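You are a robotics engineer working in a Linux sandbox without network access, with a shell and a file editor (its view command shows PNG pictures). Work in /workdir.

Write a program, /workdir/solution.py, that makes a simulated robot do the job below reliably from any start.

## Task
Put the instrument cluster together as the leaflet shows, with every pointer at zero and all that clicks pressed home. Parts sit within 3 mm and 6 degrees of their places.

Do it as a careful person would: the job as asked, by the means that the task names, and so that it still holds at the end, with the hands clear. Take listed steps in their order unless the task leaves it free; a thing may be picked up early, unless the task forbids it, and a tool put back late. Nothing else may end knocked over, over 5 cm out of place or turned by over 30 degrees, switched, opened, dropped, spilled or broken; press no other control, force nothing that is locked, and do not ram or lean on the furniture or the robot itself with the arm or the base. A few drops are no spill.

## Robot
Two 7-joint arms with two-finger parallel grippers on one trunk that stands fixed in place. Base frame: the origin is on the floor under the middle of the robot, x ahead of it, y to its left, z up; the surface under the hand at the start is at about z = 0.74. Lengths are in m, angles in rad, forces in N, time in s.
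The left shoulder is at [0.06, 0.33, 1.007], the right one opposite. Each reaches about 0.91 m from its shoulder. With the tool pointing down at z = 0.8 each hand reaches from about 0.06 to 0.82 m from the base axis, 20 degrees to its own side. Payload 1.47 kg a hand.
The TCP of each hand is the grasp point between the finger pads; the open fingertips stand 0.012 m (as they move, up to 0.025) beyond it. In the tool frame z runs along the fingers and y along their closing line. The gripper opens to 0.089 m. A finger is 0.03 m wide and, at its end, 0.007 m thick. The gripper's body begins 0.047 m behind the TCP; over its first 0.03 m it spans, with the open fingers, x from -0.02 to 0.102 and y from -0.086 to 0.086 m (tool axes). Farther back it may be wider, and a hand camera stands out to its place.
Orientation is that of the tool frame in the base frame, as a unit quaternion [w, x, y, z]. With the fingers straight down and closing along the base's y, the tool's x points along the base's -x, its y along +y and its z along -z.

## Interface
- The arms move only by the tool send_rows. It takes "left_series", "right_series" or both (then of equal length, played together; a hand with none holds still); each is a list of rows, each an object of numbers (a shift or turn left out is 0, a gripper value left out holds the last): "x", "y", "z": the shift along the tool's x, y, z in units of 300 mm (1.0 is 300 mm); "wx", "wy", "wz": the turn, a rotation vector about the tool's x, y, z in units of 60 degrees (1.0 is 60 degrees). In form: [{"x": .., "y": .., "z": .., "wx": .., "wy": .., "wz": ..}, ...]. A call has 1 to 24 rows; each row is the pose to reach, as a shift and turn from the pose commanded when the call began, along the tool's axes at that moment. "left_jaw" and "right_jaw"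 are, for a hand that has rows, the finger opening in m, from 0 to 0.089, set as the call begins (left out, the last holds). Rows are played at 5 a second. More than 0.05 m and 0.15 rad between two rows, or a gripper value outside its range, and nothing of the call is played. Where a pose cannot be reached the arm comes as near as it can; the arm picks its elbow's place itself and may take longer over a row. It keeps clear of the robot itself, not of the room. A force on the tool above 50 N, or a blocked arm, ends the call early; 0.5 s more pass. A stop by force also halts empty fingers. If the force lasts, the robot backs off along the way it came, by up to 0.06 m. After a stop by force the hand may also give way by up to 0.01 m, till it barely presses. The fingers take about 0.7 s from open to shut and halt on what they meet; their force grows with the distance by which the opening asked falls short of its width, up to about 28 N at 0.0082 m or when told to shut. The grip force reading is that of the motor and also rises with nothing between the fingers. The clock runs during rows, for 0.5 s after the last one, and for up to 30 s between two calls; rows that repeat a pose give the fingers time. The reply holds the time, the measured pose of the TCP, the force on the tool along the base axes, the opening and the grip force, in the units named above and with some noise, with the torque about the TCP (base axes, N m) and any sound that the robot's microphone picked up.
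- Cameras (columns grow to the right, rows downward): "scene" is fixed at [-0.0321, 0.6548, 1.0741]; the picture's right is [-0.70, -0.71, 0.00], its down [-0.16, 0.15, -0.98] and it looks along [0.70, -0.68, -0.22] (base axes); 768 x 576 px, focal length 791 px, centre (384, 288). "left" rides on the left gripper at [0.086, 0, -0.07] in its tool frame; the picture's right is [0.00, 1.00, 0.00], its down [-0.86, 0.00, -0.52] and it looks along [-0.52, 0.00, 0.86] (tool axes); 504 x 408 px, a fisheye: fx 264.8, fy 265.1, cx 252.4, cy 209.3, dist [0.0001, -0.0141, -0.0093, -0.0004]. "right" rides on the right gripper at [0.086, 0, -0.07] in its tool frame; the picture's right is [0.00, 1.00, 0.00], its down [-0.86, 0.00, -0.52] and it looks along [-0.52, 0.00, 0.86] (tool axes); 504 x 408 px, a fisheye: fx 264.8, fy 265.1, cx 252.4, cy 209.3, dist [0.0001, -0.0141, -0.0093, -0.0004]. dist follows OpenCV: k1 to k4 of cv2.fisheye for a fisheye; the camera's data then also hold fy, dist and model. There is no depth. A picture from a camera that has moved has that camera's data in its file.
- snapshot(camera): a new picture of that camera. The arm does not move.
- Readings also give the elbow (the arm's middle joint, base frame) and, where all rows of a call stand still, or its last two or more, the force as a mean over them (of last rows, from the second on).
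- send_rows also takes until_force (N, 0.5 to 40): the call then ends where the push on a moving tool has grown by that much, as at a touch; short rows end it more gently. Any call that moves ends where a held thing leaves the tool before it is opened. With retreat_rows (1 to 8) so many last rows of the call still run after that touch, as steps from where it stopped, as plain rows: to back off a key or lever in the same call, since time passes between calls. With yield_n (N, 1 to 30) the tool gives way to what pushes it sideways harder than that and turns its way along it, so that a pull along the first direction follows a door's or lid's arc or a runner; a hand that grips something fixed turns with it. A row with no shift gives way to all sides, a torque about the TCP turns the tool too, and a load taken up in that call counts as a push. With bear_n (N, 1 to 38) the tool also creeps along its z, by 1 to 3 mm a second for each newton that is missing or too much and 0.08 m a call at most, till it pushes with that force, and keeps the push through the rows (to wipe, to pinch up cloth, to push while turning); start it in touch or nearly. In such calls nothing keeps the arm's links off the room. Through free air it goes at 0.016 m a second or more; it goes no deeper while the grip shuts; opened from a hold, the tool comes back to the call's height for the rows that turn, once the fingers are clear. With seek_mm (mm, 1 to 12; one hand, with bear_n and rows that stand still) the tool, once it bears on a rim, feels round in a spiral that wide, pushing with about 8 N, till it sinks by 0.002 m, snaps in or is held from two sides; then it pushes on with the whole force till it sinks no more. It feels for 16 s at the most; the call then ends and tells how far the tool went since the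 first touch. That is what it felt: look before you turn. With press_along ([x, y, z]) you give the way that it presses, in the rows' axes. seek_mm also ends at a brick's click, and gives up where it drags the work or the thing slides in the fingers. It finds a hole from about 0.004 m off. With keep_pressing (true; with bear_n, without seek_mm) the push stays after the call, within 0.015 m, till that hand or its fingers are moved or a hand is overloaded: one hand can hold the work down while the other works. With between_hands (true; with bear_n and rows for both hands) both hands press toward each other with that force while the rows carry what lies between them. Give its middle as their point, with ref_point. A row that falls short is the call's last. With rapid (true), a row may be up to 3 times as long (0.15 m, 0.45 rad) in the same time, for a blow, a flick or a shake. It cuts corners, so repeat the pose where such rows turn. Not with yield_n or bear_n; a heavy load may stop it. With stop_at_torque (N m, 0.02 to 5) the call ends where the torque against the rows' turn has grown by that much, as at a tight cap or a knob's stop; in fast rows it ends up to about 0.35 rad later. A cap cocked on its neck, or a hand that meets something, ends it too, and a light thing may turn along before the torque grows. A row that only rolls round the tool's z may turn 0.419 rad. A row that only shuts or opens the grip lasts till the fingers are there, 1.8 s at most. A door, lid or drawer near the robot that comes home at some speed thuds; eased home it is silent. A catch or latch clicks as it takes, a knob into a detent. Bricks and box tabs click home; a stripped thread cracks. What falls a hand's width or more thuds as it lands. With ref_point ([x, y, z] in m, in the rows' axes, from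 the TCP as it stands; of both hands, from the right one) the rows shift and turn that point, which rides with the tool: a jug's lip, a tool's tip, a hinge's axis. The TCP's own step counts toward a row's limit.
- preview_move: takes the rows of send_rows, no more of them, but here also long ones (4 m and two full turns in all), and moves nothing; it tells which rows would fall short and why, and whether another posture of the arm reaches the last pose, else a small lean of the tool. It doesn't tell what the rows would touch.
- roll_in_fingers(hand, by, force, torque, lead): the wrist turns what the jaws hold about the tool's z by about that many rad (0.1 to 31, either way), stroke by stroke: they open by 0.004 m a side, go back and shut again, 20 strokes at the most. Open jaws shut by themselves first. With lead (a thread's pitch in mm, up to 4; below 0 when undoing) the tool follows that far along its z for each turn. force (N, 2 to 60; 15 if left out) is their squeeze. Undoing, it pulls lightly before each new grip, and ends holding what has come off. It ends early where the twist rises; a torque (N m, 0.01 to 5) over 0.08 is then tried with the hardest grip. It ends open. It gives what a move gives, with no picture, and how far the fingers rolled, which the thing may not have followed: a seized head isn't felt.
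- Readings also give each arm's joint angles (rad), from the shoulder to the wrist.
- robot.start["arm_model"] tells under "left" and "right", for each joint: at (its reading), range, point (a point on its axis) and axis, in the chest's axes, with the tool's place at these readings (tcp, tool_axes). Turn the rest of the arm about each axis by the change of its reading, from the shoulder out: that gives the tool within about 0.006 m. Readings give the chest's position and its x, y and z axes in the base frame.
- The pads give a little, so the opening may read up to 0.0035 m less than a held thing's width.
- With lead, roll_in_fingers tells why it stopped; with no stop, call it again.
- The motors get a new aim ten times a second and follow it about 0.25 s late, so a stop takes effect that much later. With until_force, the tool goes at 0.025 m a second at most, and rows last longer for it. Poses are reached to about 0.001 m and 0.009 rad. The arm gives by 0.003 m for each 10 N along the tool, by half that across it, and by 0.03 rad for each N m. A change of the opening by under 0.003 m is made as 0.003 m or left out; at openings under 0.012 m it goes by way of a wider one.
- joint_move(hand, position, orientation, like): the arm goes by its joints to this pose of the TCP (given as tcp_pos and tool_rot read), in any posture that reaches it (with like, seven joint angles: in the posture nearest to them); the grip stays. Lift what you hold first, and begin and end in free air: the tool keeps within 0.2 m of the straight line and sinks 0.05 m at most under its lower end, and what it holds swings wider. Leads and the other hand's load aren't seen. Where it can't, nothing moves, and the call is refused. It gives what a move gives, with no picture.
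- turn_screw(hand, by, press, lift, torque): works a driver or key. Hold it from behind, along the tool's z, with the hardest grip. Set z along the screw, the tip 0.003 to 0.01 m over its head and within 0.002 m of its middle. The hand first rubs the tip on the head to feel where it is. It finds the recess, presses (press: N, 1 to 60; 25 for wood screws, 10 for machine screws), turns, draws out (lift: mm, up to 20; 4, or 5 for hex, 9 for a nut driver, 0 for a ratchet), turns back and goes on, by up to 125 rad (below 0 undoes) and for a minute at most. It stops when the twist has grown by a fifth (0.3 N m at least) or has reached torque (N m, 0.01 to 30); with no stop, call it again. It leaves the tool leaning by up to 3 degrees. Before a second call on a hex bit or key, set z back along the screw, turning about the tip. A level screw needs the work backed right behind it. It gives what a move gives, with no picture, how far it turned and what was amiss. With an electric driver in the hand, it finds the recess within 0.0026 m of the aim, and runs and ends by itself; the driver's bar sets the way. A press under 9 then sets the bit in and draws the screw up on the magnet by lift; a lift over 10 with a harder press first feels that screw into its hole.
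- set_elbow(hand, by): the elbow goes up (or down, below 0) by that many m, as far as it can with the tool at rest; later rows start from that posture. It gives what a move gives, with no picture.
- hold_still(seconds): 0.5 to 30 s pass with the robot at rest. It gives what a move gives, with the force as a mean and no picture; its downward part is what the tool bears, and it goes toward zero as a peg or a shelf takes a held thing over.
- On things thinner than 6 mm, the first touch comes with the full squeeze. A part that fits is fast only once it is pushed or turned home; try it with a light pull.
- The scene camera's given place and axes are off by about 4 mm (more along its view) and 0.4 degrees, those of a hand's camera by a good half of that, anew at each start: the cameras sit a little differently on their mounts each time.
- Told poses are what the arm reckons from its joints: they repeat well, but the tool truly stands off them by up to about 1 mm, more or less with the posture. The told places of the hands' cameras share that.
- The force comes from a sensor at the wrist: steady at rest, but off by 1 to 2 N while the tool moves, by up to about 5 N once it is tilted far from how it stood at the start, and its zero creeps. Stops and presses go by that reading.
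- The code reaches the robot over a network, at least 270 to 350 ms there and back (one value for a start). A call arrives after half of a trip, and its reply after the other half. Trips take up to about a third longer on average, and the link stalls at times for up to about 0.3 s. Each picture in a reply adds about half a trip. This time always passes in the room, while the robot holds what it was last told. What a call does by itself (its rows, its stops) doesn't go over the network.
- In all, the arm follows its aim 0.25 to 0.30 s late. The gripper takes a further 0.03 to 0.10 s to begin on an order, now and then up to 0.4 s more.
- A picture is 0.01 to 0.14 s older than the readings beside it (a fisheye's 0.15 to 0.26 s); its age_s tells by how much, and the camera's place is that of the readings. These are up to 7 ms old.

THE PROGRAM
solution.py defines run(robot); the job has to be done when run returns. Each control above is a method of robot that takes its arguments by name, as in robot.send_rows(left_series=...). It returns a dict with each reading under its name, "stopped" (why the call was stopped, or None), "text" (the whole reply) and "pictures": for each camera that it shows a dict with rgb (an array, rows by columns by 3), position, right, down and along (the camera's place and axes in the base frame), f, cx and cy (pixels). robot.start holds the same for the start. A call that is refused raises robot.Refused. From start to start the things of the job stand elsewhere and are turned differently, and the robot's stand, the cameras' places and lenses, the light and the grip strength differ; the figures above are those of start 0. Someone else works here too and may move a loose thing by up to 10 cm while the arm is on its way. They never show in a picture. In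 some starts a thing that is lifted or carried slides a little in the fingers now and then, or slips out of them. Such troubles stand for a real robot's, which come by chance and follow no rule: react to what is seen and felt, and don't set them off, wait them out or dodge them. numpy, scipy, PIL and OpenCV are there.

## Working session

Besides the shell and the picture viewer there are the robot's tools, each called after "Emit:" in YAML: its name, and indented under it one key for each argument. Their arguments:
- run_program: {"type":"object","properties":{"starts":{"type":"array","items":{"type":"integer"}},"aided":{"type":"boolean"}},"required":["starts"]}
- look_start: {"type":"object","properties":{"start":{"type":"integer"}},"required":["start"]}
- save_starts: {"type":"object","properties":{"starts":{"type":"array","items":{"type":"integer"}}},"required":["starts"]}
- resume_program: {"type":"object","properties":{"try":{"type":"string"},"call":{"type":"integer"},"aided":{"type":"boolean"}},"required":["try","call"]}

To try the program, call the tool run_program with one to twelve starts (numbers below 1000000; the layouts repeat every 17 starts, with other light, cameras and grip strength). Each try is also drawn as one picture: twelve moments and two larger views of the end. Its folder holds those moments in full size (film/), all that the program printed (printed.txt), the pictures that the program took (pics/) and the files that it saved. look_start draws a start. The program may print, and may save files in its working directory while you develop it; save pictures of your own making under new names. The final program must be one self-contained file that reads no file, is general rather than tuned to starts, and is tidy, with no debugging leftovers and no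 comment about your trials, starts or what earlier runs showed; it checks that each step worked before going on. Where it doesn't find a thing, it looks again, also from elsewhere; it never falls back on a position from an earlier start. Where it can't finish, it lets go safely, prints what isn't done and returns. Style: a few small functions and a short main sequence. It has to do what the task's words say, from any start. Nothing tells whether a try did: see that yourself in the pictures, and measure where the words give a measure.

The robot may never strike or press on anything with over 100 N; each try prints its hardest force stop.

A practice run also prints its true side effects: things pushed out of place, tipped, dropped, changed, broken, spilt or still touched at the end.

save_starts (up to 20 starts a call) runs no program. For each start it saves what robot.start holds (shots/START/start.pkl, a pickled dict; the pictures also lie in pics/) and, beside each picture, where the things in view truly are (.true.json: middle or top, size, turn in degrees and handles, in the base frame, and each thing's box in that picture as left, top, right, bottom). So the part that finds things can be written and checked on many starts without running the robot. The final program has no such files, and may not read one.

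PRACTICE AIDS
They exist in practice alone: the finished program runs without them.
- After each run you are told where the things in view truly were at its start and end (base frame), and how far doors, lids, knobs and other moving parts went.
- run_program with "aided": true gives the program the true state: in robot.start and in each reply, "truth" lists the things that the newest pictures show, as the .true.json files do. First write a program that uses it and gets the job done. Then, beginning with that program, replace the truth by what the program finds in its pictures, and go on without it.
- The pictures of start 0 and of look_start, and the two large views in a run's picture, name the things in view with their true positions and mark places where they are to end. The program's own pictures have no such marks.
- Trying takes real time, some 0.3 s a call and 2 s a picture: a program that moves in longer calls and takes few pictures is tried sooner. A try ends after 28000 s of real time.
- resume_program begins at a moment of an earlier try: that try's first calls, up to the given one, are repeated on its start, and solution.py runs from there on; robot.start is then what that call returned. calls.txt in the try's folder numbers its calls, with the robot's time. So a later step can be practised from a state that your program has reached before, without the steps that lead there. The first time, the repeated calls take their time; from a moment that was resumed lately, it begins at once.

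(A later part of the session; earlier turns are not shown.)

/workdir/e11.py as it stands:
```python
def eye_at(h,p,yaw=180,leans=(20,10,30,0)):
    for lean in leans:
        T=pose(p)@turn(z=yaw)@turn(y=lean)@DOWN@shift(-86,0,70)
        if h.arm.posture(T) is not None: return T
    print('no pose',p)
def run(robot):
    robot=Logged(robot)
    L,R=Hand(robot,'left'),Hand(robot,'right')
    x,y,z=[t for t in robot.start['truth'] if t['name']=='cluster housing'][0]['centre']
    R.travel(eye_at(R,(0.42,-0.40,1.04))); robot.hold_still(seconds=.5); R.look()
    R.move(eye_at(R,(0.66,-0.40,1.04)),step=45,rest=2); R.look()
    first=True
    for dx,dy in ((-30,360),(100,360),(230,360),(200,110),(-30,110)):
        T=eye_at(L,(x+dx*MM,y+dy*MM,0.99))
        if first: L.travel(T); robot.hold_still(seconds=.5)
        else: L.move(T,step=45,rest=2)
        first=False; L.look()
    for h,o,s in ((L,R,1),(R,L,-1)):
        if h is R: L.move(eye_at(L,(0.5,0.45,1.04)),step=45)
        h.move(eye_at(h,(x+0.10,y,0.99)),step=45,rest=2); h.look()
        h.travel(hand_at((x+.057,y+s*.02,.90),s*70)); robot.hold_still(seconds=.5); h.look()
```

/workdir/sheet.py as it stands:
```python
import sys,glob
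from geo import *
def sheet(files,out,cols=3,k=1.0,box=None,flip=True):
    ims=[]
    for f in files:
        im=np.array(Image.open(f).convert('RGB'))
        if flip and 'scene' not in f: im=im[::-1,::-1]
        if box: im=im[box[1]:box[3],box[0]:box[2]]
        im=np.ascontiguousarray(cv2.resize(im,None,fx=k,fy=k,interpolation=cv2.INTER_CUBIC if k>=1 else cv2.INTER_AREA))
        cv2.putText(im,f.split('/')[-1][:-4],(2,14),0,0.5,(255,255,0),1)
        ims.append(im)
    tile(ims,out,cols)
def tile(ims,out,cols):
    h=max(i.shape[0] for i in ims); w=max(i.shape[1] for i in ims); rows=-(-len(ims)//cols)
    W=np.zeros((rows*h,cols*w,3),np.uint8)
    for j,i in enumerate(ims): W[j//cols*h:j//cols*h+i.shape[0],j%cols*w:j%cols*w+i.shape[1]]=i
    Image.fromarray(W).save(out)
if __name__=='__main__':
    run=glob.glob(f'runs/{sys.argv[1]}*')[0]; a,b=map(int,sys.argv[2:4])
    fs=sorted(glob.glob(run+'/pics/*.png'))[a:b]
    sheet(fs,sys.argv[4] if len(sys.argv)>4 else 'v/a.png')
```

Emit:
run_program:
  starts: [1,2,3,4,5,6,7,8,9,10,11,12]
  aided: true

```text
start 1: the program ran to its end; ended at 47 s after 27 calls; force stops 0; side effects: none; picture: runs/016_start1/film.png
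truly, at the start (base frame, m): cluster circuit board middle [0.653, 0.02, 0.786], turned -90.0 degrees; dial plate middle [0.727, 0.319, 0.759], turned 1.0 degrees; blue dial lamp middle [0.553, 0.2, 0.754], turned 11.0 degrees; blue dial lamp middle [0.528, 0.296, 0.754], turned -91.0 degrees; blue dial lamp middle [0.446, 0.245, 0.754], turned -42.0 degrees; blue dial lamp middle [0.413, 0.266, 0.754], turned -146.0 degrees; mileage display middle [0.601, 0.409, 0.756], turned -105.0 degrees; long orange pointer middle [0.494, 0.229, 0.759], turned -90.0 degrees; long orange pointer middle [0.494, 0.337, 0.759], turned -90.0 degrees; short orange pointer middle [0.5, 0.277, 0.759], turned -90.0 degrees; short orange pointer middle [0.5, 0.385, 0.759], turned -90.0 degrees; black cluster hood middle [0.504, -0.302, 0.759], turned -97.0 degrees; clear cluster lens middle [0.651, -0.32, 0.763], turned -97.0 degrees; red trip button middle [0.404, 0.079, 0.746], turned 120.0 degrees; wide blue kit board middle [0.565, 0.158, 0.75], turned -90.0 degrees; cluster housing middle [0.503, 0.02, 0.763], turned -90.0 degrees
truly, at the end (base frame, m): cluster circuit board middle [0.653, 0.02, 0.786], turned -90.0 degrees; dial plate middle [0.727, 0.319, 0.759], turned 1.0 degrees; blue dial lamp middle [0.553, 0.2, 0.754], turned 11.0 degrees; blue dial lamp middle [0.528, 0.296, 0.754], turned -91.0 degrees; blue dial lamp middle [0.446, 0.245, 0.754], turned -42.0 degrees; blue dial lamp middle [0.413, 0.266, 0.754], turned -146.0 degrees; mileage display middle [0.601, 0.409, 0.756], turned -105.0 degrees; long orange pointer middle [0.494, 0.229, 0.759], turned -90.0 degrees; long orange pointer middle [0.494, 0.337, 0.759], turned -90.0 degrees; short orange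 pointer middle [0.5, 0.277, 0.759], turned -90.0 degrees; short orange pointer middle [0.5, 0.385, 0.759], turned -90.0 degrees; black cluster hood middle [0.504, -0.302, 0.759], turned -97.0 degrees; clear cluster lens middle [0.651, -0.32, 0.763], turned -97.0 degrees; red trip button middle [0.404, 0.079, 0.746], turned 120.0 degrees; cluster housing middle [0.503, 0.02, 0.763], turned -90.0 degrees; wide blue kit board middle [0.565, 0.158, 0.75], turned -90.0 degrees

start 2: the program ran to its end; ended at 48 s after 27 calls; force stops 0; side effects: none; picture: runs/016_start2/film.png
truly, at the start (base frame, m): cluster circuit board middle [0.703, -0.03, 0.786], turned -90.0 degrees; dial plate middle [0.75, 0.304, 0.759], turned 15.0 degrees; blue dial lamp middle [0.582, 0.306, 0.754], turned -21.0 degrees; blue dial lamp middle [0.481, 0.053, 0.754], turned -37.0 degrees; blue dial lamp middle [0.484, 0.154, 0.754], turned -111.0 degrees; blue dial lamp middle [0.427, 0.247, 0.746], turned -124.0 degrees; mileage display middle [0.505, 0.378, 0.756], turned -51.0 degrees; long orange pointer middle [0.544, 0.179, 0.759], turned -90.0 degrees; long orange pointer middle [0.544, 0.287, 0.759], turned -90.0 degrees; short orange pointer middle [0.55, 0.227, 0.759], turned -90.0 degrees; short orange pointer middle [0.55, 0.335, 0.759], turned -90.0 degrees; black cluster hood middle [0.545, -0.377, 0.759], turned -80.0 degrees; clear cluster lens middle [0.691, -0.352, 0.763], turned -80.0 degrees; red trip button middle [0.627, 0.141, 0.754], turned 156.0 degrees; cluster housing middle [0.553, -0.03, 0.763], turned -90.0 degrees; wide blue kit board middle [0.615, 0.108, 0.75], turned -90.0 degrees
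truly, at the end (base frame, m): cluster circuit board middle [0.703, -0.03, 0.786], turned -90.0 degrees; dial plate middle [0.75, 0.304, 0.759], turned 15.0 degrees; blue dial lamp middle [0.582, 0.306, 0.754], turned -21.0 degrees; blue dial lamp middle [0.481, 0.053, 0.754], turned -37.0 degrees; blue dial lamp middle [0.484, 0.154, 0.754], turned -111.0 degrees; blue dial lamp middle [0.427, 0.247, 0.746], turned -124.0 degrees; mileage display middle [0.505, 0.378, 0.756], turned -51.0 degrees; long orange pointer middle [0.544, 0.179, 0.759], turned -90.0 degrees; long orange pointer middle [0.544, 0.287, 0.759], turned -90.0 degrees; short orange pointer middle [0.55, 0.335, 0.759], turned -90.0 degrees; black cluster hood middle [0.545, -0.377, 0.759], turned -80.0 degrees; clear cluster lens middle [0.691, -0.352, 0.763], turned -80.0 degrees; red trip button middle [0.627, 0.141, 0.754], turned 156.0 degrees; cluster housing middle [0.553, -0.03, 0.763], turned -90.0 degrees; wide blue kit board middle [0.615, 0.108, 0.75], turned -90.0 degrees; cluster leaflet middle [0.928, -0.019, 0.873], turned -85.0 degrees

start 3: the program ran to its end; ended at 46 s after 27 calls; force stops 0; side effects: none; picture: runs/016_start3/film.png
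truly, at the start (base frame, m): cluster circuit board middle [0.603, 0.02, 0.786], turned -90.0 degrees; dial plate middle [0.603, 0.305, 0.763], turned -90.0 degrees; blue dial lamp middle [0.486, 0.197, 0.754], turned -3.0 degrees; blue dial lamp middle [0.706, 0.236, 0.746], turned -56.0 degrees; blue dial lamp middle [0.534, 0.293, 0.754], turned -40.0 degrees; blue dial lamp middle [0.53, 0.054, 0.754], turned 32.0 degrees; mileage display middle [0.416, 0.402, 0.756], turned -61.0 degrees; long orange pointer middle [0.444, 0.229, 0.759], turned -90.0 degrees; long orange pointer middle [0.444, 0.337, 0.759], turned -90.0 degrees; short orange pointer middle [0.45, 0.277, 0.759], turned -90.0 degrees; short orange pointer middle [0.45, 0.385, 0.759], turned -90.0 degrees; black cluster hood middle [0.447, -0.323, 0.759], turned -86.0 degrees; clear cluster lens middle [0.594, -0.313, 0.763], turned -86.0 degrees; red trip button middle [0.68, 0.147, 0.746], turned -93.0 degrees; wide blue kit board middle [0.515, 0.158, 0.75], turned -90.0 degrees; cluster housing middle [0.453, 0.02, 0.763], turned -90.0 degrees
truly, at the end (base frame, m): cluster circuit board middle [0.603, 0.02, 0.786], turned -90.0 degrees; dial plate middle [0.603, 0.305, 0.763], turned -90.0 degrees; blue dial lamp middle [0.486, 0.197, 0.754], turned -3.0 degrees; blue dial lamp middle [0.706, 0.236, 0.746], turned -56.0 degrees; blue dial lamp middle [0.534, 0.293, 0.754], turned -40.0 degrees; blue dial lamp middle [0.53, 0.054, 0.754], turned 32.0 degrees; mileage display middle [0.416, 0.402, 0.756], turned -61.0 degrees; long orange pointer middle [0.444, 0.229, 0.759], turned -90.0 degrees; long orange pointer middle [0.444, 0.337, 0.759], turned -90.0 degrees; short orange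 pointer middle [0.45, 0.277, 0.759], turned -90.0 degrees; short orange pointer middle [0.45, 0.385, 0.759], turned -90.0 degrees; black cluster hood middle [0.447, -0.323, 0.759], turned -86.0 degrees; clear cluster lens middle [0.594, -0.313, 0.763], turned -86.0 degrees; red trip button middle [0.68, 0.147, 0.746], turned -93.0 degrees; cluster housing middle [0.453, 0.02, 0.763], turned -90.0 degrees; wide blue kit board middle [0.515, 0.158, 0.75], turned -90.0 degrees

start 4: the program ran to its end; ended at 46 s after 27 calls; force stops 0; side effects: none; picture: runs/016_start4/film.png
truly, at the start (base frame, m): cluster circuit board middle [0.703, 0.02, 0.786], turned -90.0 degrees; dial plate middle [0.703, 0.305, 0.763], turned -90.0 degrees; blue dial lamp middle [0.476, 0.053, 0.754], turned -38.0 degrees; blue dial lamp middle [0.478, 0.093, 0.754], turned -58.0 degrees; blue dial lamp middle [0.485, 0.311, 0.754], turned -98.0 degrees; blue dial lamp middle [0.798, 0.331, 0.746], turned -56.0 degrees; mileage display middle [0.474, 0.391, 0.756], turned 120.0 degrees; long orange pointer middle [0.544, 0.229, 0.759], turned -90.0 degrees; long orange pointer middle [0.544, 0.337, 0.759], turned -90.0 degrees; short orange pointer middle [0.55, 0.277, 0.759], turned -90.0 degrees; short orange pointer middle [0.55, 0.385, 0.759], turned -90.0 degrees; black cluster hood middle [0.543, -0.327, 0.759], turned -81.0 degrees; clear cluster lens middle [0.69, -0.305, 0.763], turned -81.0 degrees; red trip button middle [0.619, 0.177, 0.754], turned 83.0 degrees; cluster housing middle [0.553, 0.02, 0.763], turned -90.0 degrees; wide blue kit board middle [0.615, 0.158, 0.75], turned -90.0 degrees
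truly, at the end (base frame, m): cluster circuit board middle [0.703, 0.02, 0.786], turned -90.0 degrees; dial plate middle [0.703, 0.305, 0.763], turned -90.0 degrees; blue dial lamp middle [0.476, 0.053, 0.754], turned -38.0 degrees; blue dial lamp middle [0.478, 0.093, 0.754], turned -58.0 degrees; blue dial lamp middle [0.485, 0.311, 0.754], turned -98.0 degrees; blue dial lamp middle [0.798, 0.331, 0.746], turned -56.0 degrees; mileage display middle [0.474, 0.391, 0.756], turned 120.0 degrees; long orange pointer middle [0.544, 0.229, 0.759], turned -90.0 degrees; long orange pointer middle [0.544, 0.337, 0.759], turned -90.0 degrees; short orange pointer middle [0.55, 0.277, 0.759], turned -90.0 degrees; short orange pointer middle [0.55, 0.385, 0.759], turned -90.0 degrees; black cluster hood middle [0.543, -0.327, 0.759], turned -81.0 degrees; clear cluster lens middle [0.69, -0.305, 0.763], turned -81.0 degrees; red trip button middle [0.619, 0.177, 0.754], turned 83.0 degrees; cluster housing middle [0.553, 0.02, 0.763], turned -90.0 degrees; wide blue kit board middle [0.615, 0.158, 0.75], turned -90.0 degrees

start 5: the program ran to its end; ended at 48 s after 27 calls; force stops 0; side effects: none; picture: runs/016_start5/film.png
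truly, at the start (base frame, m): cluster circuit board middle [0.603, 0.02, 0.786], turned -90.0 degrees; dial plate middle [0.603, 0.305, 0.763], turned -90.0 degrees; blue dial lamp middle [0.73, 0.283, 0.746], turned 31.0 degrees; blue dial lamp middle [0.474, 0.171, 0.754], turned -160.0 degrees; blue dial lamp middle [0.698, 0.108, 0.746], turned -13.0 degrees; blue dial lamp middle [0.681, 0.237, 0.746], turned 9.0 degrees; mileage display middle [0.424, 0.42, 0.756], turned -160.0 degrees; long orange pointer middle [0.444, 0.229, 0.759], turned -90.0 degrees; long orange pointer middle [0.444, 0.337, 0.759], turned -90.0 degrees; short orange pointer middle [0.45, 0.277, 0.759], turned -90.0 degrees; short orange pointer middle [0.45, 0.385, 0.759], turned -90.0 degrees; black cluster hood middle [0.416, -0.316, 0.759], turned -87.0 degrees; clear cluster lens middle [0.618, -0.308, 0.763], turned -89.0 degrees; red trip button middle [0.385, 0.286, 0.754], turned 159.0 degrees; cluster housing middle [0.453, 0.02, 0.763], turned -90.0 degrees; small blue kit board middle [0.538, -0.309, 0.753], turned -89.0 degrees
truly, at the end (base frame, m): cluster circuit board middle [0.603, 0.02, 0.786], turned -90.0 degrees; dial plate middle [0.603, 0.305, 0.763], turned -90.0 degrees; blue dial lamp middle [0.73, 0.283, 0.746], turned 31.0 degrees; blue dial lamp middle [0.474, 0.171, 0.754], turned -160.0 degrees; blue dial lamp middle [0.698, 0.108, 0.746], turned -13.0 degrees; blue dial lamp middle [0.681, 0.237, 0.746], turned 9.0 degrees; mileage display middle [0.424, 0.42, 0.756], turned -160.0 degrees; long orange pointer middle [0.444, 0.229, 0.759], turned -90.0 degrees; long orange pointer middle [0.444, 0.337, 0.759], turned -90.0 degrees; short orange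 pointer middle [0.45, 0.277, 0.759], turned -90.0 degrees; short orange pointer middle [0.45, 0.385, 0.759], turned -90.0 degrees; black cluster hood middle [0.416, -0.316, 0.759], turned -87.0 degrees; clear cluster lens middle [0.618, -0.308, 0.763], turned -89.0 degrees; red trip button middle [0.385, 0.286, 0.754], turned 159.0 degrees; cluster housing middle [0.453, 0.02, 0.763], turned -90.0 degrees; wide blue kit board middle [0.515, 0.158, 0.75], turned -90.0 degrees

start 6: the program ran to its end; ended at 48 s after 27 calls; force stops 0; side effects: none; picture: runs/016_start6/film.png
truly, at the start (base frame, m): cluster circuit board middle [0.553, -0.08, 0.786], turned -90.0 degrees; dial plate middle [0.606, 0.267, 0.759], turned 42.0 degrees; blue dial lamp middle [0.648, -0.036, 0.746], turned 150.0 degrees; blue dial lamp middle [0.351, 0.262, 0.754], turned 19.0 degrees; blue dial lamp middle [0.315, 0.168, 0.754], turned -71.0 degrees; blue dial lamp middle [0.633, 0.082, 0.746], turned 62.0 degrees; mileage display middle [0.397, 0.317, 0.756], turned -164.0 degrees; long orange pointer middle [0.394, 0.129, 0.759], turned -90.0 degrees; long orange pointer middle [0.394, 0.237, 0.759], turned -90.0 degrees; short orange pointer middle [0.4, 0.177, 0.759], turned -90.0 degrees; short orange pointer middle [0.4, 0.285, 0.759], turned -90.0 degrees; black cluster hood middle [0.334, -0.46, 0.758], turned 87.0 degrees; clear cluster lens middle [0.545, -0.385, 0.763], turned -90.0 degrees; red trip button middle [0.34, 0.083, 0.754], turned 104.0 degrees; wide blue kit board middle [0.465, 0.058, 0.75], turned -90.0 degrees; cluster housing middle [0.403, -0.08, 0.763], turned -90.0 degrees
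truly, at the end (base frame, m): cluster circuit board middle [0.553, -0.08, 0.786], turned -90.0 degrees; dial plate middle [0.606, 0.267, 0.759], turned 42.0 degrees; blue dial lamp middle [0.648, -0.036, 0.746], turned 150.0 degrees; blue dial lamp middle [0.351, 0.262, 0.754], turned 19.0 degrees; blue dial lamp middle [0.315, 0.168, 0.754], turned -71.0 degrees; blue dial lamp middle [0.633, 0.082, 0.746], turned 62.0 degrees; mileage display middle [0.397, 0.317, 0.756], turned -164.0 degrees; long orange pointer middle [0.394, 0.129, 0.759], turned -90.0 degrees; long orange pointer middle [0.394, 0.237, 0.759], turned -90.0 degrees; short orange pointer middle [0.4, 0.177, 0.759], turned -90.0 degrees; short orange pointer middle [0.4, 0.285, 0.759], turned -90.0 degrees; black cluster hood middle [0.334, -0.46, 0.758], turned 87.0 degrees; clear cluster lens middle [0.545, -0.385, 0.763], turned -90.0 degrees; red trip button middle [0.34, 0.083, 0.754], turned 104.0 degrees; cluster housing middle [0.403, -0.08, 0.763], turned -90.0 degrees; wide blue kit board middle [0.465, 0.058, 0.75], turned -90.0 degrees

start 7: the program ran to its end; ended at 47 s after 27 calls; force stops 0; side effects: none; picture: runs/016_start7/film.png
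truly, at the start (base frame, m): cluster circuit board middle [0.603, -0.08, 0.786], turned -90.0 degrees; dial plate middle [0.684, 0.259, 0.759], turned 20.0 degrees; blue dial lamp middle [0.372, 0.037, 0.754], turned -124.0 degrees; blue dial lamp middle [0.648, 0.112, 0.754], turned -91.0 degrees; blue dial lamp middle [0.37, 0.085, 0.754], turned -8.0 degrees; blue dial lamp middle [0.413, 0.289, 0.754], turned 3.0 degrees; mileage display middle [0.465, 0.349, 0.754], turned -112.0 degrees; long orange pointer middle [0.444, 0.129, 0.759], turned -90.0 degrees; long orange pointer middle [0.444, 0.237, 0.759], turned -90.0 degrees; short orange pointer middle [0.45, 0.177, 0.759], turned -90.0 degrees; short orange pointer middle [0.45, 0.285, 0.759], turned -90.0 degrees; black cluster hood middle [0.424, -0.519, 0.759], turned 88.0 degrees; clear cluster lens middle [0.593, -0.403, 0.763], turned -81.0 degrees; red trip button middle [0.494, 0.102, 0.754], turned 171.0 degrees; cluster housing middle [0.453, -0.08, 0.763], turned -90.0 degrees; wide blue kit board middle [0.515, 0.058, 0.75], turned -90.0 degrees
truly, at the end (base frame, m): cluster circuit board middle [0.603, -0.08, 0.786], turned -90.0 degrees; dial plate middle [0.684, 0.259, 0.759], turned 20.0 degrees; blue dial lamp middle [0.372, 0.037, 0.754], turned -124.0 degrees; blue dial lamp middle [0.648, 0.112, 0.754], turned -91.0 degrees; blue dial lamp middle [0.37, 0.085, 0.754], turned -8.0 degrees; blue dial lamp middle [0.413, 0.289, 0.754], turned 3.0 degrees; mileage display middle [0.465, 0.349, 0.754], turned -112.0 degrees; long orange pointer middle [0.444, 0.129, 0.759], turned -90.0 degrees; long orange pointer middle [0.444, 0.237, 0.759], turned -90.0 degrees; short orange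 pointer middle [0.45, 0.177, 0.759], turned -90.0 degrees; short orange pointer middle [0.45, 0.285, 0.759], turned -90.0 degrees; black cluster hood middle [0.424, -0.519, 0.759], turned 88.0 degrees; clear cluster lens middle [0.593, -0.403, 0.763], turned -81.0 degrees; red trip button middle [0.494, 0.102, 0.754], turned 171.0 degrees; cluster housing middle [0.453, -0.08, 0.763], turned -90.0 degrees; wide blue kit board middle [0.515, 0.058, 0.75], turned -90.0 degrees

start 8: the program ran to its end; ended at 46 s after 27 calls; force stops 0; side effects: none; picture: runs/016_start8/film.png
truly, at the start (base frame, m): cluster circuit board middle [0.603, -0.03, 0.786], turned -90.0 degrees; dial plate middle [0.626, 0.278, 0.759], turned 77.0 degrees; blue dial lamp middle [0.391, 0.218, 0.754], turned 70.0 degrees; blue dial lamp middle [0.378, 0.084, 0.754], turned 21.0 degrees; blue dial lamp middle [0.566, 0.116, 0.754], turned -78.0 degrees; blue dial lamp middle [0.481, 0.293, 0.755], turned 151.0 degrees; mileage display middle [0.37, 0.354, 0.756], turned 145.0 degrees; long orange pointer middle [0.444, 0.179, 0.759], turned -90.0 degrees; long orange pointer middle [0.444, 0.287, 0.759], turned -90.0 degrees; short orange pointer middle [0.45, 0.227, 0.759], turned -90.0 degrees; short orange pointer middle [0.45, 0.335, 0.759], turned -90.0 degrees; black cluster hood middle [0.385, -0.37, 0.759], turned 85.0 degrees; clear cluster lens middle [0.607, -0.379, 0.763], turned -95.0 degrees; red trip button middle [0.364, 0.265, 0.754], turned -31.0 degrees; cluster housing middle [0.453, -0.03, 0.763], turned -90.0 degrees; wide blue kit board middle [0.515, 0.108, 0.75], turned -90.0 degrees
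truly, at the end (base frame, m): cluster circuit board middle [0.603, -0.03, 0.786], turned -90.0 degrees; dial plate middle [0.626, 0.278, 0.759], turned 77.0 degrees; blue dial lamp middle [0.391, 0.218, 0.754], turned 70.0 degrees; blue dial lamp middle [0.378, 0.084, 0.754], turned 21.0 degrees; blue dial lamp middle [0.566, 0.116, 0.754], turned -78.0 degrees; blue dial lamp middle [0.481, 0.293, 0.755], turned 151.0 degrees; mileage display middle [0.37, 0.354, 0.756], turned 145.0 degrees; long orange pointer middle [0.444, 0.179, 0.759], turned -90.0 degrees; long orange pointer middle [0.444, 0.287, 0.759], turned -90.0 degrees; short orange pointer middle [0.45, 0.227, 0.759], turned -90.0 degrees; short orange pointer middle [0.45, 0.335, 0.759], turned -90.0 degrees; black cluster hood middle [0.385, -0.37, 0.759], turned 85.0 degrees; clear cluster lens middle [0.607, -0.379, 0.763], turned -95.0 degrees; red trip button middle [0.364, 0.265, 0.754], turned -31.0 degrees; cluster housing middle [0.453, -0.03, 0.763], turned -90.0 degrees; wide blue kit board middle [0.515, 0.108, 0.75], turned -90.0 degrees

start 9: the program ran to its end; ended at 47 s after 27 calls; force stops 0; side effects: none; picture: runs/016_start9/film.png
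truly, at the start (base frame, m): cluster circuit board middle [0.653, -0.08, 0.786], turned -90.0 degrees; dial plate middle [0.653, 0.205, 0.763], turned -90.0 degrees; blue dial lamp middle [0.734, 0.101, 0.746], turned -128.0 degrees; blue dial lamp middle [0.43, 0.086, 0.754], turned -29.0 degrees; blue dial lamp middle [0.747, 0.042, 0.746], turned -18.0 degrees; blue dial lamp middle [0.734, 0.131, 0.746], turned -4.0 degrees; mileage display middle [0.448, 0.354, 0.748], turned 173.0 degrees; long orange pointer middle [0.494, 0.129, 0.759], turned -90.0 degrees; long orange pointer middle [0.494, 0.237, 0.759], turned -90.0 degrees; short orange pointer middle [0.5, 0.177, 0.759], turned -90.0 degrees; short orange pointer middle [0.5, 0.285, 0.759], turned -90.0 degrees; black cluster hood middle [0.479, -0.436, 0.759], turned 99.0 degrees; clear cluster lens middle [0.655, -0.405, 0.763], turned -94.0 degrees; red trip button middle [0.427, -0.004, 0.754], turned -1.0 degrees; cluster housing middle [0.503, -0.08, 0.763], turned -90.0 degrees; small blue kit board middle [0.575, -0.4, 0.753], turned -94.0 degrees
truly, at the end (base frame, m): cluster circuit board middle [0.653, -0.08, 0.786], turned -90.0 degrees; dial plate middle [0.653, 0.205, 0.763], turned -90.0 degrees; blue dial lamp middle [0.734, 0.101, 0.746], turned -128.0 degrees; blue dial lamp middle [0.43, 0.086, 0.754], turned -29.0 degrees; blue dial lamp middle [0.747, 0.042, 0.746], turned -18.0 degrees; blue dial lamp middle [0.734, 0.131, 0.746], turned -4.0 degrees; mileage display middle [0.448, 0.354, 0.748], turned 173.0 degrees; long orange pointer middle [0.494, 0.129, 0.759], turned -90.0 degrees; long orange pointer middle [0.494, 0.237, 0.759], turned -90.0 degrees; short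 orange pointer middle [0.5, 0.177, 0.759], turned -90.0 degrees; short orange pointer middle [0.5, 0.285, 0.759], turned -90.0 degrees; black cluster hood middle [0.479, -0.436, 0.759], turned 99.0 degrees; clear cluster lens middle [0.655, -0.405, 0.763], turned -94.0 degrees; red trip button middle [0.427, -0.004, 0.754], turned -1.0 degrees; cluster housing middle [0.503, -0.08, 0.763], turned -90.0 degrees; wide blue kit board middle [0.565, 0.058, 0.75], turned -90.0 degrees

start 10: the program ran to its end; ended at 46 s after 27 calls; force stops 0; side effects: none; picture: runs/016_start10/film.png
truly, at the start (base frame, m): cluster circuit board middle [0.703, 0.07, 0.786], turned -90.0 degrees; dial plate middle [0.764, 0.42, 0.759], turned -173.0 degrees; blue dial lamp middle [0.795, 0.326, 0.746], turned 28.0 degrees; blue dial lamp middle [0.792, 0.243, 0.746], turned -12.0 degrees; blue dial lamp middle [0.794, 0.187, 0.746], turned 93.0 degrees; blue dial lamp middle [0.634, 0.28, 0.754], turned -75.0 degrees; mileage display middle [0.605, 0.45, 0.76], turned -90.0 degrees; long orange pointer middle [0.544, 0.279, 0.759], turned -90.0 degrees; long orange pointer middle [0.544, 0.387, 0.759], turned -90.0 degrees; short orange pointer middle [0.55, 0.327, 0.759], turned -90.0 degrees; short orange pointer middle [0.55, 0.435, 0.759], turned -90.0 degrees; black cluster hood middle [0.528, -0.28, 0.759], turned 107.0 degrees; clear cluster lens middle [0.71, -0.246, 0.763], turned -86.0 degrees; red trip button middle [0.451, 0.365, 0.746], turned 125.0 degrees; wide blue kit board middle [0.615, 0.208, 0.75], turned -90.0 degrees; cluster housing middle [0.553, 0.07, 0.763], turned -90.0 degrees
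truly, at the end (base frame, m): cluster circuit board middle [0.703, 0.07, 0.786], turned -90.0 degrees; dial plate middle [0.764, 0.42, 0.759], turned -173.0 degrees; blue dial lamp middle [0.795, 0.326, 0.746], turned 28.0 degrees; blue dial lamp middle [0.792, 0.243, 0.746], turned -12.0 degrees; blue dial lamp middle [0.794, 0.187, 0.746], turned 93.0 degrees; blue dial lamp middle [0.634, 0.28, 0.754], turned -75.0 degrees; mileage display middle [0.605, 0.45, 0.76], turned -90.0 degrees; long orange pointer middle [0.544, 0.279, 0.759], turned -90.0 degrees; long orange pointer middle [0.544, 0.387, 0.759], turned -90.0 degrees; short orange pointer middle [0.55, 0.327, 0.759], turned -90.0 degrees; short orange pointer middle [0.55, 0.435, 0.759], turned -90.0 degrees; black cluster hood middle [0.528, -0.28, 0.759], turned 107.0 degrees; clear cluster lens middle [0.71, -0.246, 0.763], turned -86.0 degrees; red trip button middle [0.451, 0.365, 0.746], turned 125.0 degrees; cluster housing middle [0.553, 0.07, 0.763], turned -90.0 degrees; wide blue kit board middle [0.615, 0.208, 0.75], turned -90.0 degrees

start 11: the program ran to its end; ended at 49 s after 27 calls; force stops 0; side effects: none; picture: runs/016_start11/film.png
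truly, at the start (base frame, m): cluster circuit board middle [0.653, 0.02, 0.786], turned -90.0 degrees; dial plate middle [0.657, 0.387, 0.759], turned 105.0 degrees; blue dial lamp middle [0.515, 0.169, 0.754], turned -94.0 degrees; blue dial lamp middle [0.424, 0.325, 0.754], turned 1.0 degrees; blue dial lamp middle [0.748, 0.131, 0.746], turned 62.0 degrees; blue dial lamp middle [0.439, 0.371, 0.754], turned 40.0 degrees; mileage display middle [0.411, 0.424, 0.756], turned 141.0 degrees; long orange pointer middle [0.494, 0.229, 0.759], turned -90.0 degrees; long orange pointer middle [0.494, 0.337, 0.759], turned -90.0 degrees; short orange pointer middle [0.5, 0.277, 0.759], turned -90.0 degrees; short orange pointer middle [0.5, 0.385, 0.759], turned -90.0 degrees; black cluster hood middle [0.516, -0.286, 0.759], turned -90.0 degrees; clear cluster lens middle [0.664, -0.286, 0.763], turned -90.0 degrees; red trip button middle [0.734, 0.226, 0.746], turned 169.0 degrees; cluster housing middle [0.503, 0.02, 0.763], turned -90.0 degrees; wide blue kit board middle [0.565, 0.158, 0.75], turned -90.0 degrees
truly, at the end (base frame, m): cluster circuit board middle [0.653, 0.02, 0.786], turned -90.0 degrees; dial plate middle [0.657, 0.387, 0.759], turned 105.0 degrees; blue dial lamp middle [0.515, 0.169, 0.754], turned -94.0 degrees; blue dial lamp middle [0.424, 0.325, 0.754], turned 1.0 degrees; blue dial lamp middle [0.748, 0.131, 0.746], turned 62.0 degrees; blue dial lamp middle [0.439, 0.371, 0.754], turned 40.0 degrees; mileage display middle [0.411, 0.424, 0.756], turned 141.0 degrees; long orange pointer middle [0.494, 0.229, 0.759], turned -90.0 degrees; long orange pointer middle [0.494, 0.337, 0.759], turned -90.0 degrees; short orange pointer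 middle [0.5, 0.277, 0.759], turned -90.0 degrees; short orange pointer middle [0.5, 0.385, 0.759], turned -90.0 degrees; black cluster hood middle [0.516, -0.286, 0.759], turned -90.0 degrees; clear cluster lens middle [0.664, -0.286, 0.763], turned -90.0 degrees; red trip button middle [0.734, 0.226, 0.746], turned 169.0 degrees; cluster housing middle [0.503, 0.02, 0.763], turned -90.0 degrees; wide blue kit board middle [0.565, 0.158, 0.75], turned -90.0 degrees

start 12: the program ran to its end; ended at 47 s after 27 calls; force stops 0; side effects: none; picture: runs/016_start12/film.png
truly, at the start (base frame, m): cluster circuit board middle [0.603, 0.02, 0.786], turned -90.0 degrees; dial plate middle [0.603, 0.305, 0.763], turned -90.0 degrees; blue dial lamp middle [0.399, 0.229, 0.754], turned 170.0 degrees; blue dial lamp middle [0.493, 0.178, 0.754], turned 36.0 degrees; blue dial lamp middle [0.362, 0.182, 0.754], turned -9.0 degrees; blue dial lamp middle [0.365, 0.309, 0.754], turned -60.0 degrees; mileage display middle [0.586, 0.451, 0.749], turned 179.0 degrees; long orange pointer middle [0.444, 0.229, 0.759], turned -90.0 degrees; long orange pointer middle [0.444, 0.337, 0.759], turned -90.0 degrees; short orange pointer middle [0.45, 0.277, 0.759], turned -90.0 degrees; short orange pointer middle [0.45, 0.385, 0.759], turned -90.0 degrees; black cluster hood middle [0.403, -0.36, 0.759], turned -80.0 degrees; clear cluster lens middle [0.597, -0.296, 0.763], turned -92.0 degrees; red trip button middle [0.683, 0.354, 0.746], turned 142.0 degrees; cluster housing middle [0.453, 0.02, 0.763], turned -90.0 degrees; wide blue kit board middle [0.515, 0.158, 0.75], turned -90.0 degrees
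truly, at the end (base frame, m): cluster circuit board middle [0.603, 0.02, 0.786], turned -90.0 degrees; dial plate middle [0.603, 0.305, 0.763], turned -90.0 degrees; blue dial lamp middle [0.399, 0.229, 0.754], turned 170.0 degrees; blue dial lamp middle [0.493, 0.178, 0.754], turned 36.0 degrees; blue dial lamp middle [0.362, 0.182, 0.754], turned -9.0 degrees; blue dial lamp middle [0.365, 0.309, 0.754], turned -60.0 degrees; mileage display middle [0.586, 0.451, 0.749], turned 179.0 degrees; long orange pointer middle [0.444, 0.229, 0.759], turned -90.0 degrees; long orange pointer middle [0.444, 0.337, 0.759], turned -90.0 degrees; short orange pointer middle [0.45, 0.277, 0.759], turned -90.0 degrees; short orange pointer middle [0.45, 0.385, 0.759], turned -90.0 degrees; black cluster hood middle [0.403, -0.36, 0.759], turned -80.0 degrees; clear cluster lens middle [0.597, -0.296, 0.763], turned -92.0 degrees; red trip button middle [0.683, 0.354, 0.746], turned 142.0 degrees; cluster housing middle [0.453, 0.02, 0.763], turned -90.0 degrees; wide blue kit board middle [0.515, 0.158, 0.75], turned -90.0 degrees
```

```bash
cd /workdir; ls runs
```

```text
002_start0
003_start0
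004_start0
005_start0
006_start0
007_start0
008_start0
009_start0
010_start0
011_start0
012_start0
013_start0
014_start0
015_start0
016_start1
016_start10
016_start11
016_start12
016_start2
016_start3
016_start4
016_start5
016_start6
016_start7
016_start8
016_start9
```

Emit:
run_program:
  starts: [0,13,14,15,16]
  aided: true

```text
start 0: the program ran to its end; ended at 48 s after 27 calls; force stops 0; side effects: none; picture: runs/017_start0/film.png
truly, at the start (base frame, m): cluster circuit board middle [0.653, -0.08, 0.786], turned -90.0 degrees; dial plate middle [0.653, 0.205, 0.763], turned -90.0 degrees; blue dial lamp middle [0.532, 0.091, 0.754], turned -98.0 degrees; blue dial lamp middle [0.734, 0.271, 0.746], turned -10.0 degrees; mileage display middle [0.534, 0.339, 0.756], turned 18.0 degrees; long orange pointer middle [0.494, 0.129, 0.759], turned -90.0 degrees; long orange pointer middle [0.494, 0.237, 0.759], turned -90.0 degrees; short orange pointer middle [0.5, 0.177, 0.759], turned -90.0 degrees; short orange pointer middle [0.5, 0.285, 0.759], turned -90.0 degrees; black cluster hood middle [0.487, -0.408, 0.759], turned -96.0 degrees; clear cluster lens middle [0.634, -0.424, 0.763], turned -96.0 degrees; red trip button middle [0.42, -0.009, 0.754], turned -32.0 degrees; cluster housing middle [0.503, -0.08, 0.763], turned -90.0 degrees; wide blue kit board middle [0.565, 0.058, 0.75], turned -90.0 degrees; small blue kit board middle [0.554, -0.415, 0.753], turned -96.0 degrees
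truly, at the end (base frame, m): cluster circuit board middle [0.653, -0.08, 0.786], turned -90.0 degrees; dial plate middle [0.653, 0.205, 0.763], turned -90.0 degrees; blue dial lamp middle [0.532, 0.091, 0.754], turned -98.0 degrees; blue dial lamp middle [0.728, 0.155, 0.746], turned -29.0 degrees; blue dial lamp middle [0.73, 0.202, 0.746], turned -60.0 degrees; blue dial lamp middle [0.734, 0.271, 0.746], turned -10.0 degrees; mileage display middle [0.534, 0.339, 0.756], turned 18.0 degrees; long orange pointer middle [0.494, 0.129, 0.759], turned -90.0 degrees; long orange pointer middle [0.494, 0.237, 0.759], turned -90.0 degrees; short orange pointer middle [0.5, 0.177, 0.759], turned -90.0 degrees; short orange pointer middle [0.5, 0.285, 0.759], turned -90.0 degrees; black cluster hood middle [0.487, -0.408, 0.759], turned -96.0 degrees; clear cluster lens middle [0.634, -0.424, 0.763], turned -96.0 degrees; red trip button middle [0.42, -0.009, 0.754], turned -32.0 degrees; cluster housing middle [0.503, -0.08, 0.763], turned -90.0 degrees; wide blue kit board middle [0.565, 0.058, 0.75], turned -90.0 degrees

start 13: the program ran to its end; ended at 46 s after 27 calls; force stops 0; side effects: none; picture: runs/017_start13/film.png
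truly, at the start (base frame, m): cluster circuit board middle [0.653, -0.03, 0.786], turned -90.0 degrees; dial plate middle [0.72, 0.317, 0.759], turned 44.0 degrees; blue dial lamp middle [0.742, 0.026, 0.746], turned -3.0 degrees; blue dial lamp middle [0.432, 0.255, 0.754], turned 32.0 degrees; blue dial lamp middle [0.412, 0.134, 0.754], turned -73.0 degrees; blue dial lamp middle [0.472, 0.333, 0.754], turned 17.0 degrees; mileage display middle [0.421, 0.39, 0.756], turned -92.0 degrees; long orange pointer middle [0.494, 0.179, 0.759], turned -90.0 degrees; long orange pointer middle [0.494, 0.287, 0.759], turned -90.0 degrees; short orange pointer middle [0.5, 0.227, 0.759], turned -90.0 degrees; short orange pointer middle [0.5, 0.335, 0.759], turned -90.0 degrees; black cluster hood middle [0.489, -0.448, 0.759], turned 78.0 degrees; clear cluster lens middle [0.649, -0.358, 0.763], turned -93.0 degrees; red trip button middle [0.444, 0.124, 0.754], turned -170.0 degrees; cluster housing middle [0.503, -0.03, 0.763], turned -90.0 degrees; wide blue kit board middle [0.565, 0.108, 0.75], turned -90.0 degrees
truly, at the end (base frame, m): cluster circuit board middle [0.653, -0.03, 0.786], turned -90.0 degrees; dial plate middle [0.72, 0.317, 0.759], turned 44.0 degrees; blue dial lamp middle [0.742, 0.026, 0.746], turned -3.0 degrees; blue dial lamp middle [0.432, 0.255, 0.754], turned 32.0 degrees; blue dial lamp middle [0.412, 0.134, 0.754], turned -73.0 degrees; blue dial lamp middle [0.472, 0.333, 0.754], turned 17.0 degrees; mileage display middle [0.421, 0.39, 0.756], turned -92.0 degrees; long orange pointer middle [0.494, 0.179, 0.759], turned -90.0 degrees; long orange pointer middle [0.494, 0.287, 0.759], turned -90.0 degrees; short orange pointer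 middle [0.5, 0.227, 0.759], turned -90.0 degrees; short orange pointer middle [0.5, 0.335, 0.759], turned -90.0 degrees; black cluster hood middle [0.489, -0.448, 0.759], turned 78.0 degrees; clear cluster lens middle [0.649, -0.358, 0.763], turned -93.0 degrees; red trip button middle [0.444, 0.124, 0.754], turned -170.0 degrees; cluster housing middle [0.503, -0.03, 0.763], turned -90.0 degrees; wide blue kit board middle [0.565, 0.108, 0.75], turned -90.0 degrees

start 14: the program ran to its end; ended at 45 s after 27 calls; force stops 0; side effects: none; picture: runs/017_start14/film.png
truly, at the start (base frame, m): cluster circuit board middle [0.753, -0.03, 0.786], turned -90.0 degrees; dial plate middle [0.753, 0.255, 0.763], turned -90.0 degrees; blue dial lamp middle [0.869, 0.189, 0.746], turned -82.0 degrees; blue dial lamp middle [0.513, 0.222, 0.754], turned -38.0 degrees; blue dial lamp middle [0.841, 0.054, 0.746], turned 172.0 degrees; blue dial lamp middle [0.707, 0.212, 0.754], turned -171.0 degrees; mileage display middle [0.629, 0.39, 0.756], turned 86.0 degrees; long orange pointer middle [0.594, 0.179, 0.759], turned -90.0 degrees; long orange pointer middle [0.594, 0.287, 0.759], turned -90.0 degrees; short orange pointer middle [0.6, 0.227, 0.759], turned -90.0 degrees; short orange pointer middle [0.6, 0.335, 0.759], turned -90.0 degrees; black cluster hood middle [0.614, -0.398, 0.759], turned 101.0 degrees; clear cluster lens middle [0.75, -0.373, 0.763], turned -84.0 degrees; red trip button middle [0.555, 0.329, 0.754], turned 96.0 degrees; wide blue kit board middle [0.665, 0.108, 0.75], turned -90.0 degrees; cluster housing middle [0.603, -0.03, 0.763], turned -90.0 degrees
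truly, at the end (base frame, m): cluster circuit board middle [0.753, -0.03, 0.786], turned -90.0 degrees; dial plate middle [0.753, 0.255, 0.763], turned -90.0 degrees; blue dial lamp middle [0.869, 0.189, 0.746], turned -82.0 degrees; blue dial lamp middle [0.513, 0.222, 0.754], turned -38.0 degrees; blue dial lamp middle [0.841, 0.054, 0.746], turned 172.0 degrees; blue dial lamp middle [0.707, 0.212, 0.754], turned -171.0 degrees; mileage display middle [0.629, 0.39, 0.756], turned 86.0 degrees; long orange pointer middle [0.594, 0.179, 0.759], turned -90.0 degrees; long orange pointer middle [0.594, 0.287, 0.759], turned -90.0 degrees; short orange pointer middle [0.6, 0.227, 0.759], turned -90.0 degrees; short orange pointer middle [0.6, 0.335, 0.759], turned -90.0 degrees; black cluster hood middle [0.614, -0.398, 0.759], turned 101.0 degrees; clear cluster lens middle [0.75, -0.373, 0.763], turned -84.0 degrees; red trip button middle [0.555, 0.329, 0.754], turned 96.0 degrees; cluster housing middle [0.603, -0.03, 0.763], turned -90.0 degrees; wide blue kit board middle [0.665, 0.108, 0.75], turned -90.0 degrees

start 15: the program ran to its end; ended at 48 s after 27 calls; force stops 0; side effects: none; picture: runs/017_start15/film.png
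truly, at the start (base frame, m): cluster circuit board middle [0.653, 0.07, 0.786], turned -90.0 degrees; dial plate middle [0.728, 0.427, 0.759], turned 176.0 degrees; blue dial lamp middle [0.401, 0.365, 0.746], turned -70.0 degrees; blue dial lamp middle [0.431, 0.353, 0.754], turned 24.0 degrees; blue dial lamp middle [0.549, 0.237, 0.754], turned -17.0 degrees; blue dial lamp middle [0.588, 0.233, 0.754], turned 39.0 degrees; mileage display middle [0.424, 0.444, 0.756], turned 145.0 degrees; long orange pointer middle [0.494, 0.279, 0.759], turned -90.0 degrees; long orange pointer middle [0.494, 0.387, 0.759], turned -90.0 degrees; short orange pointer middle [0.5, 0.327, 0.759], turned -90.0 degrees; short orange pointer middle [0.5, 0.435, 0.759], turned -90.0 degrees; black cluster hood middle [0.494, -0.295, 0.759], turned -93.0 degrees; clear cluster lens middle [0.671, -0.25, 0.763], turned -88.0 degrees; red trip button middle [0.456, 0.24, 0.754], turned 8.0 degrees; cluster housing middle [0.503, 0.07, 0.763], turned -90.0 degrees; wide blue kit board middle [0.565, 0.208, 0.75], turned -90.0 degrees
truly, at the end (base frame, m): cluster circuit board middle [0.653, 0.07, 0.786], turned -90.0 degrees; dial plate middle [0.728, 0.427, 0.759], turned 176.0 degrees; blue dial lamp middle [0.401, 0.365, 0.746], turned -70.0 degrees; blue dial lamp middle [0.431, 0.353, 0.754], turned 24.0 degrees; blue dial lamp middle [0.549, 0.237, 0.754], turned -17.0 degrees; blue dial lamp middle [0.588, 0.233, 0.754], turned 39.0 degrees; mileage display middle [0.424, 0.444, 0.756], turned 145.0 degrees; long orange pointer middle [0.494, 0.279, 0.759], turned -90.0 degrees; long orange pointer middle [0.494, 0.387, 0.759], turned -90.0 degrees; short orange pointer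 middle [0.5, 0.327, 0.759], turned -90.0 degrees; short orange pointer middle [0.5, 0.435, 0.759], turned -90.0 degrees; black cluster hood middle [0.494, -0.295, 0.759], turned -93.0 degrees; clear cluster lens middle [0.671, -0.25, 0.763], turned -88.0 degrees; red trip button middle [0.456, 0.24, 0.754], turned 8.0 degrees; cluster housing middle [0.503, 0.07, 0.763], turned -90.0 degrees; wide blue kit board middle [0.565, 0.208, 0.75], turned -90.0 degrees

start 16: the program ran to its end; ended at 46 s after 27 calls; force stops 0; side effects: none; picture: runs/017_start16/film.png
truly, at the start (base frame, m): cluster circuit board middle [0.603, -0.03, 0.786], turned -90.0 degrees; dial plate middle [0.64, 0.34, 0.759], turned -174.0 degrees; blue dial lamp middle [0.404, 0.333, 0.754], turned 139.0 degrees; blue dial lamp middle [0.361, 0.148, 0.754], turned 90.0 degrees; blue dial lamp middle [0.392, 0.212, 0.754], turned -167.0 degrees; blue dial lamp middle [0.688, 0.175, 0.746], turned -50.0 degrees; mileage display middle [0.484, 0.381, 0.756], turned -123.0 degrees; long orange pointer middle [0.444, 0.179, 0.759], turned -90.0 degrees; long orange pointer middle [0.444, 0.287, 0.759], turned -90.0 degrees; short orange pointer middle [0.45, 0.227, 0.759], turned -90.0 degrees; short orange pointer middle [0.45, 0.335, 0.759], turned -90.0 degrees; black cluster hood middle [0.446, -0.439, 0.759], turned 108.0 degrees; clear cluster lens middle [0.623, -0.366, 0.763], turned -90.0 degrees; red trip button middle [0.365, 0.26, 0.754], turned 55.0 degrees; cluster housing middle [0.453, -0.03, 0.763], turned -90.0 degrees; wide blue kit board middle [0.515, 0.108, 0.75], turned -90.0 degrees
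truly, at the end (base frame, m): cluster circuit board middle [0.603, -0.03, 0.786], turned -90.0 degrees; dial plate middle [0.64, 0.34, 0.759], turned -174.0 degrees; blue dial lamp middle [0.404, 0.333, 0.754], turned 139.0 degrees; blue dial lamp middle [0.361, 0.148, 0.754], turned 90.0 degrees; blue dial lamp middle [0.392, 0.212, 0.754], turned -167.0 degrees; blue dial lamp middle [0.688, 0.175, 0.746], turned -50.0 degrees; mileage display middle [0.484, 0.381, 0.756], turned -123.0 degrees; long orange pointer middle [0.444, 0.179, 0.759], turned -90.0 degrees; long orange pointer middle [0.444, 0.287, 0.759], turned -90.0 degrees; short orange pointer middle [0.45, 0.227, 0.759], turned -90.0 degrees; short orange pointer middle [0.45, 0.335, 0.759], turned -90.0 degrees; black cluster hood middle [0.446, -0.439, 0.759], turned 108.0 degrees; clear cluster lens middle [0.623, -0.366, 0.763], turned -90.0 degrees; red trip button middle [0.365, 0.26, 0.754], turned 55.0 degrees; cluster housing middle [0.453, -0.03, 0.763], turned -90.0 degrees; wide blue kit board middle [0.515, 0.108, 0.75], turned -90.0 degrees
```

```bash
cd /workdir
python3 - <<'EOF'
import glob
from sheet import sheet
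sheet(sorted(glob.glob('runs/017_start14/lp/*.png'))[2:],'v/a.png',cols=3,flip=False)
EOF
```

```text
(no output)
```

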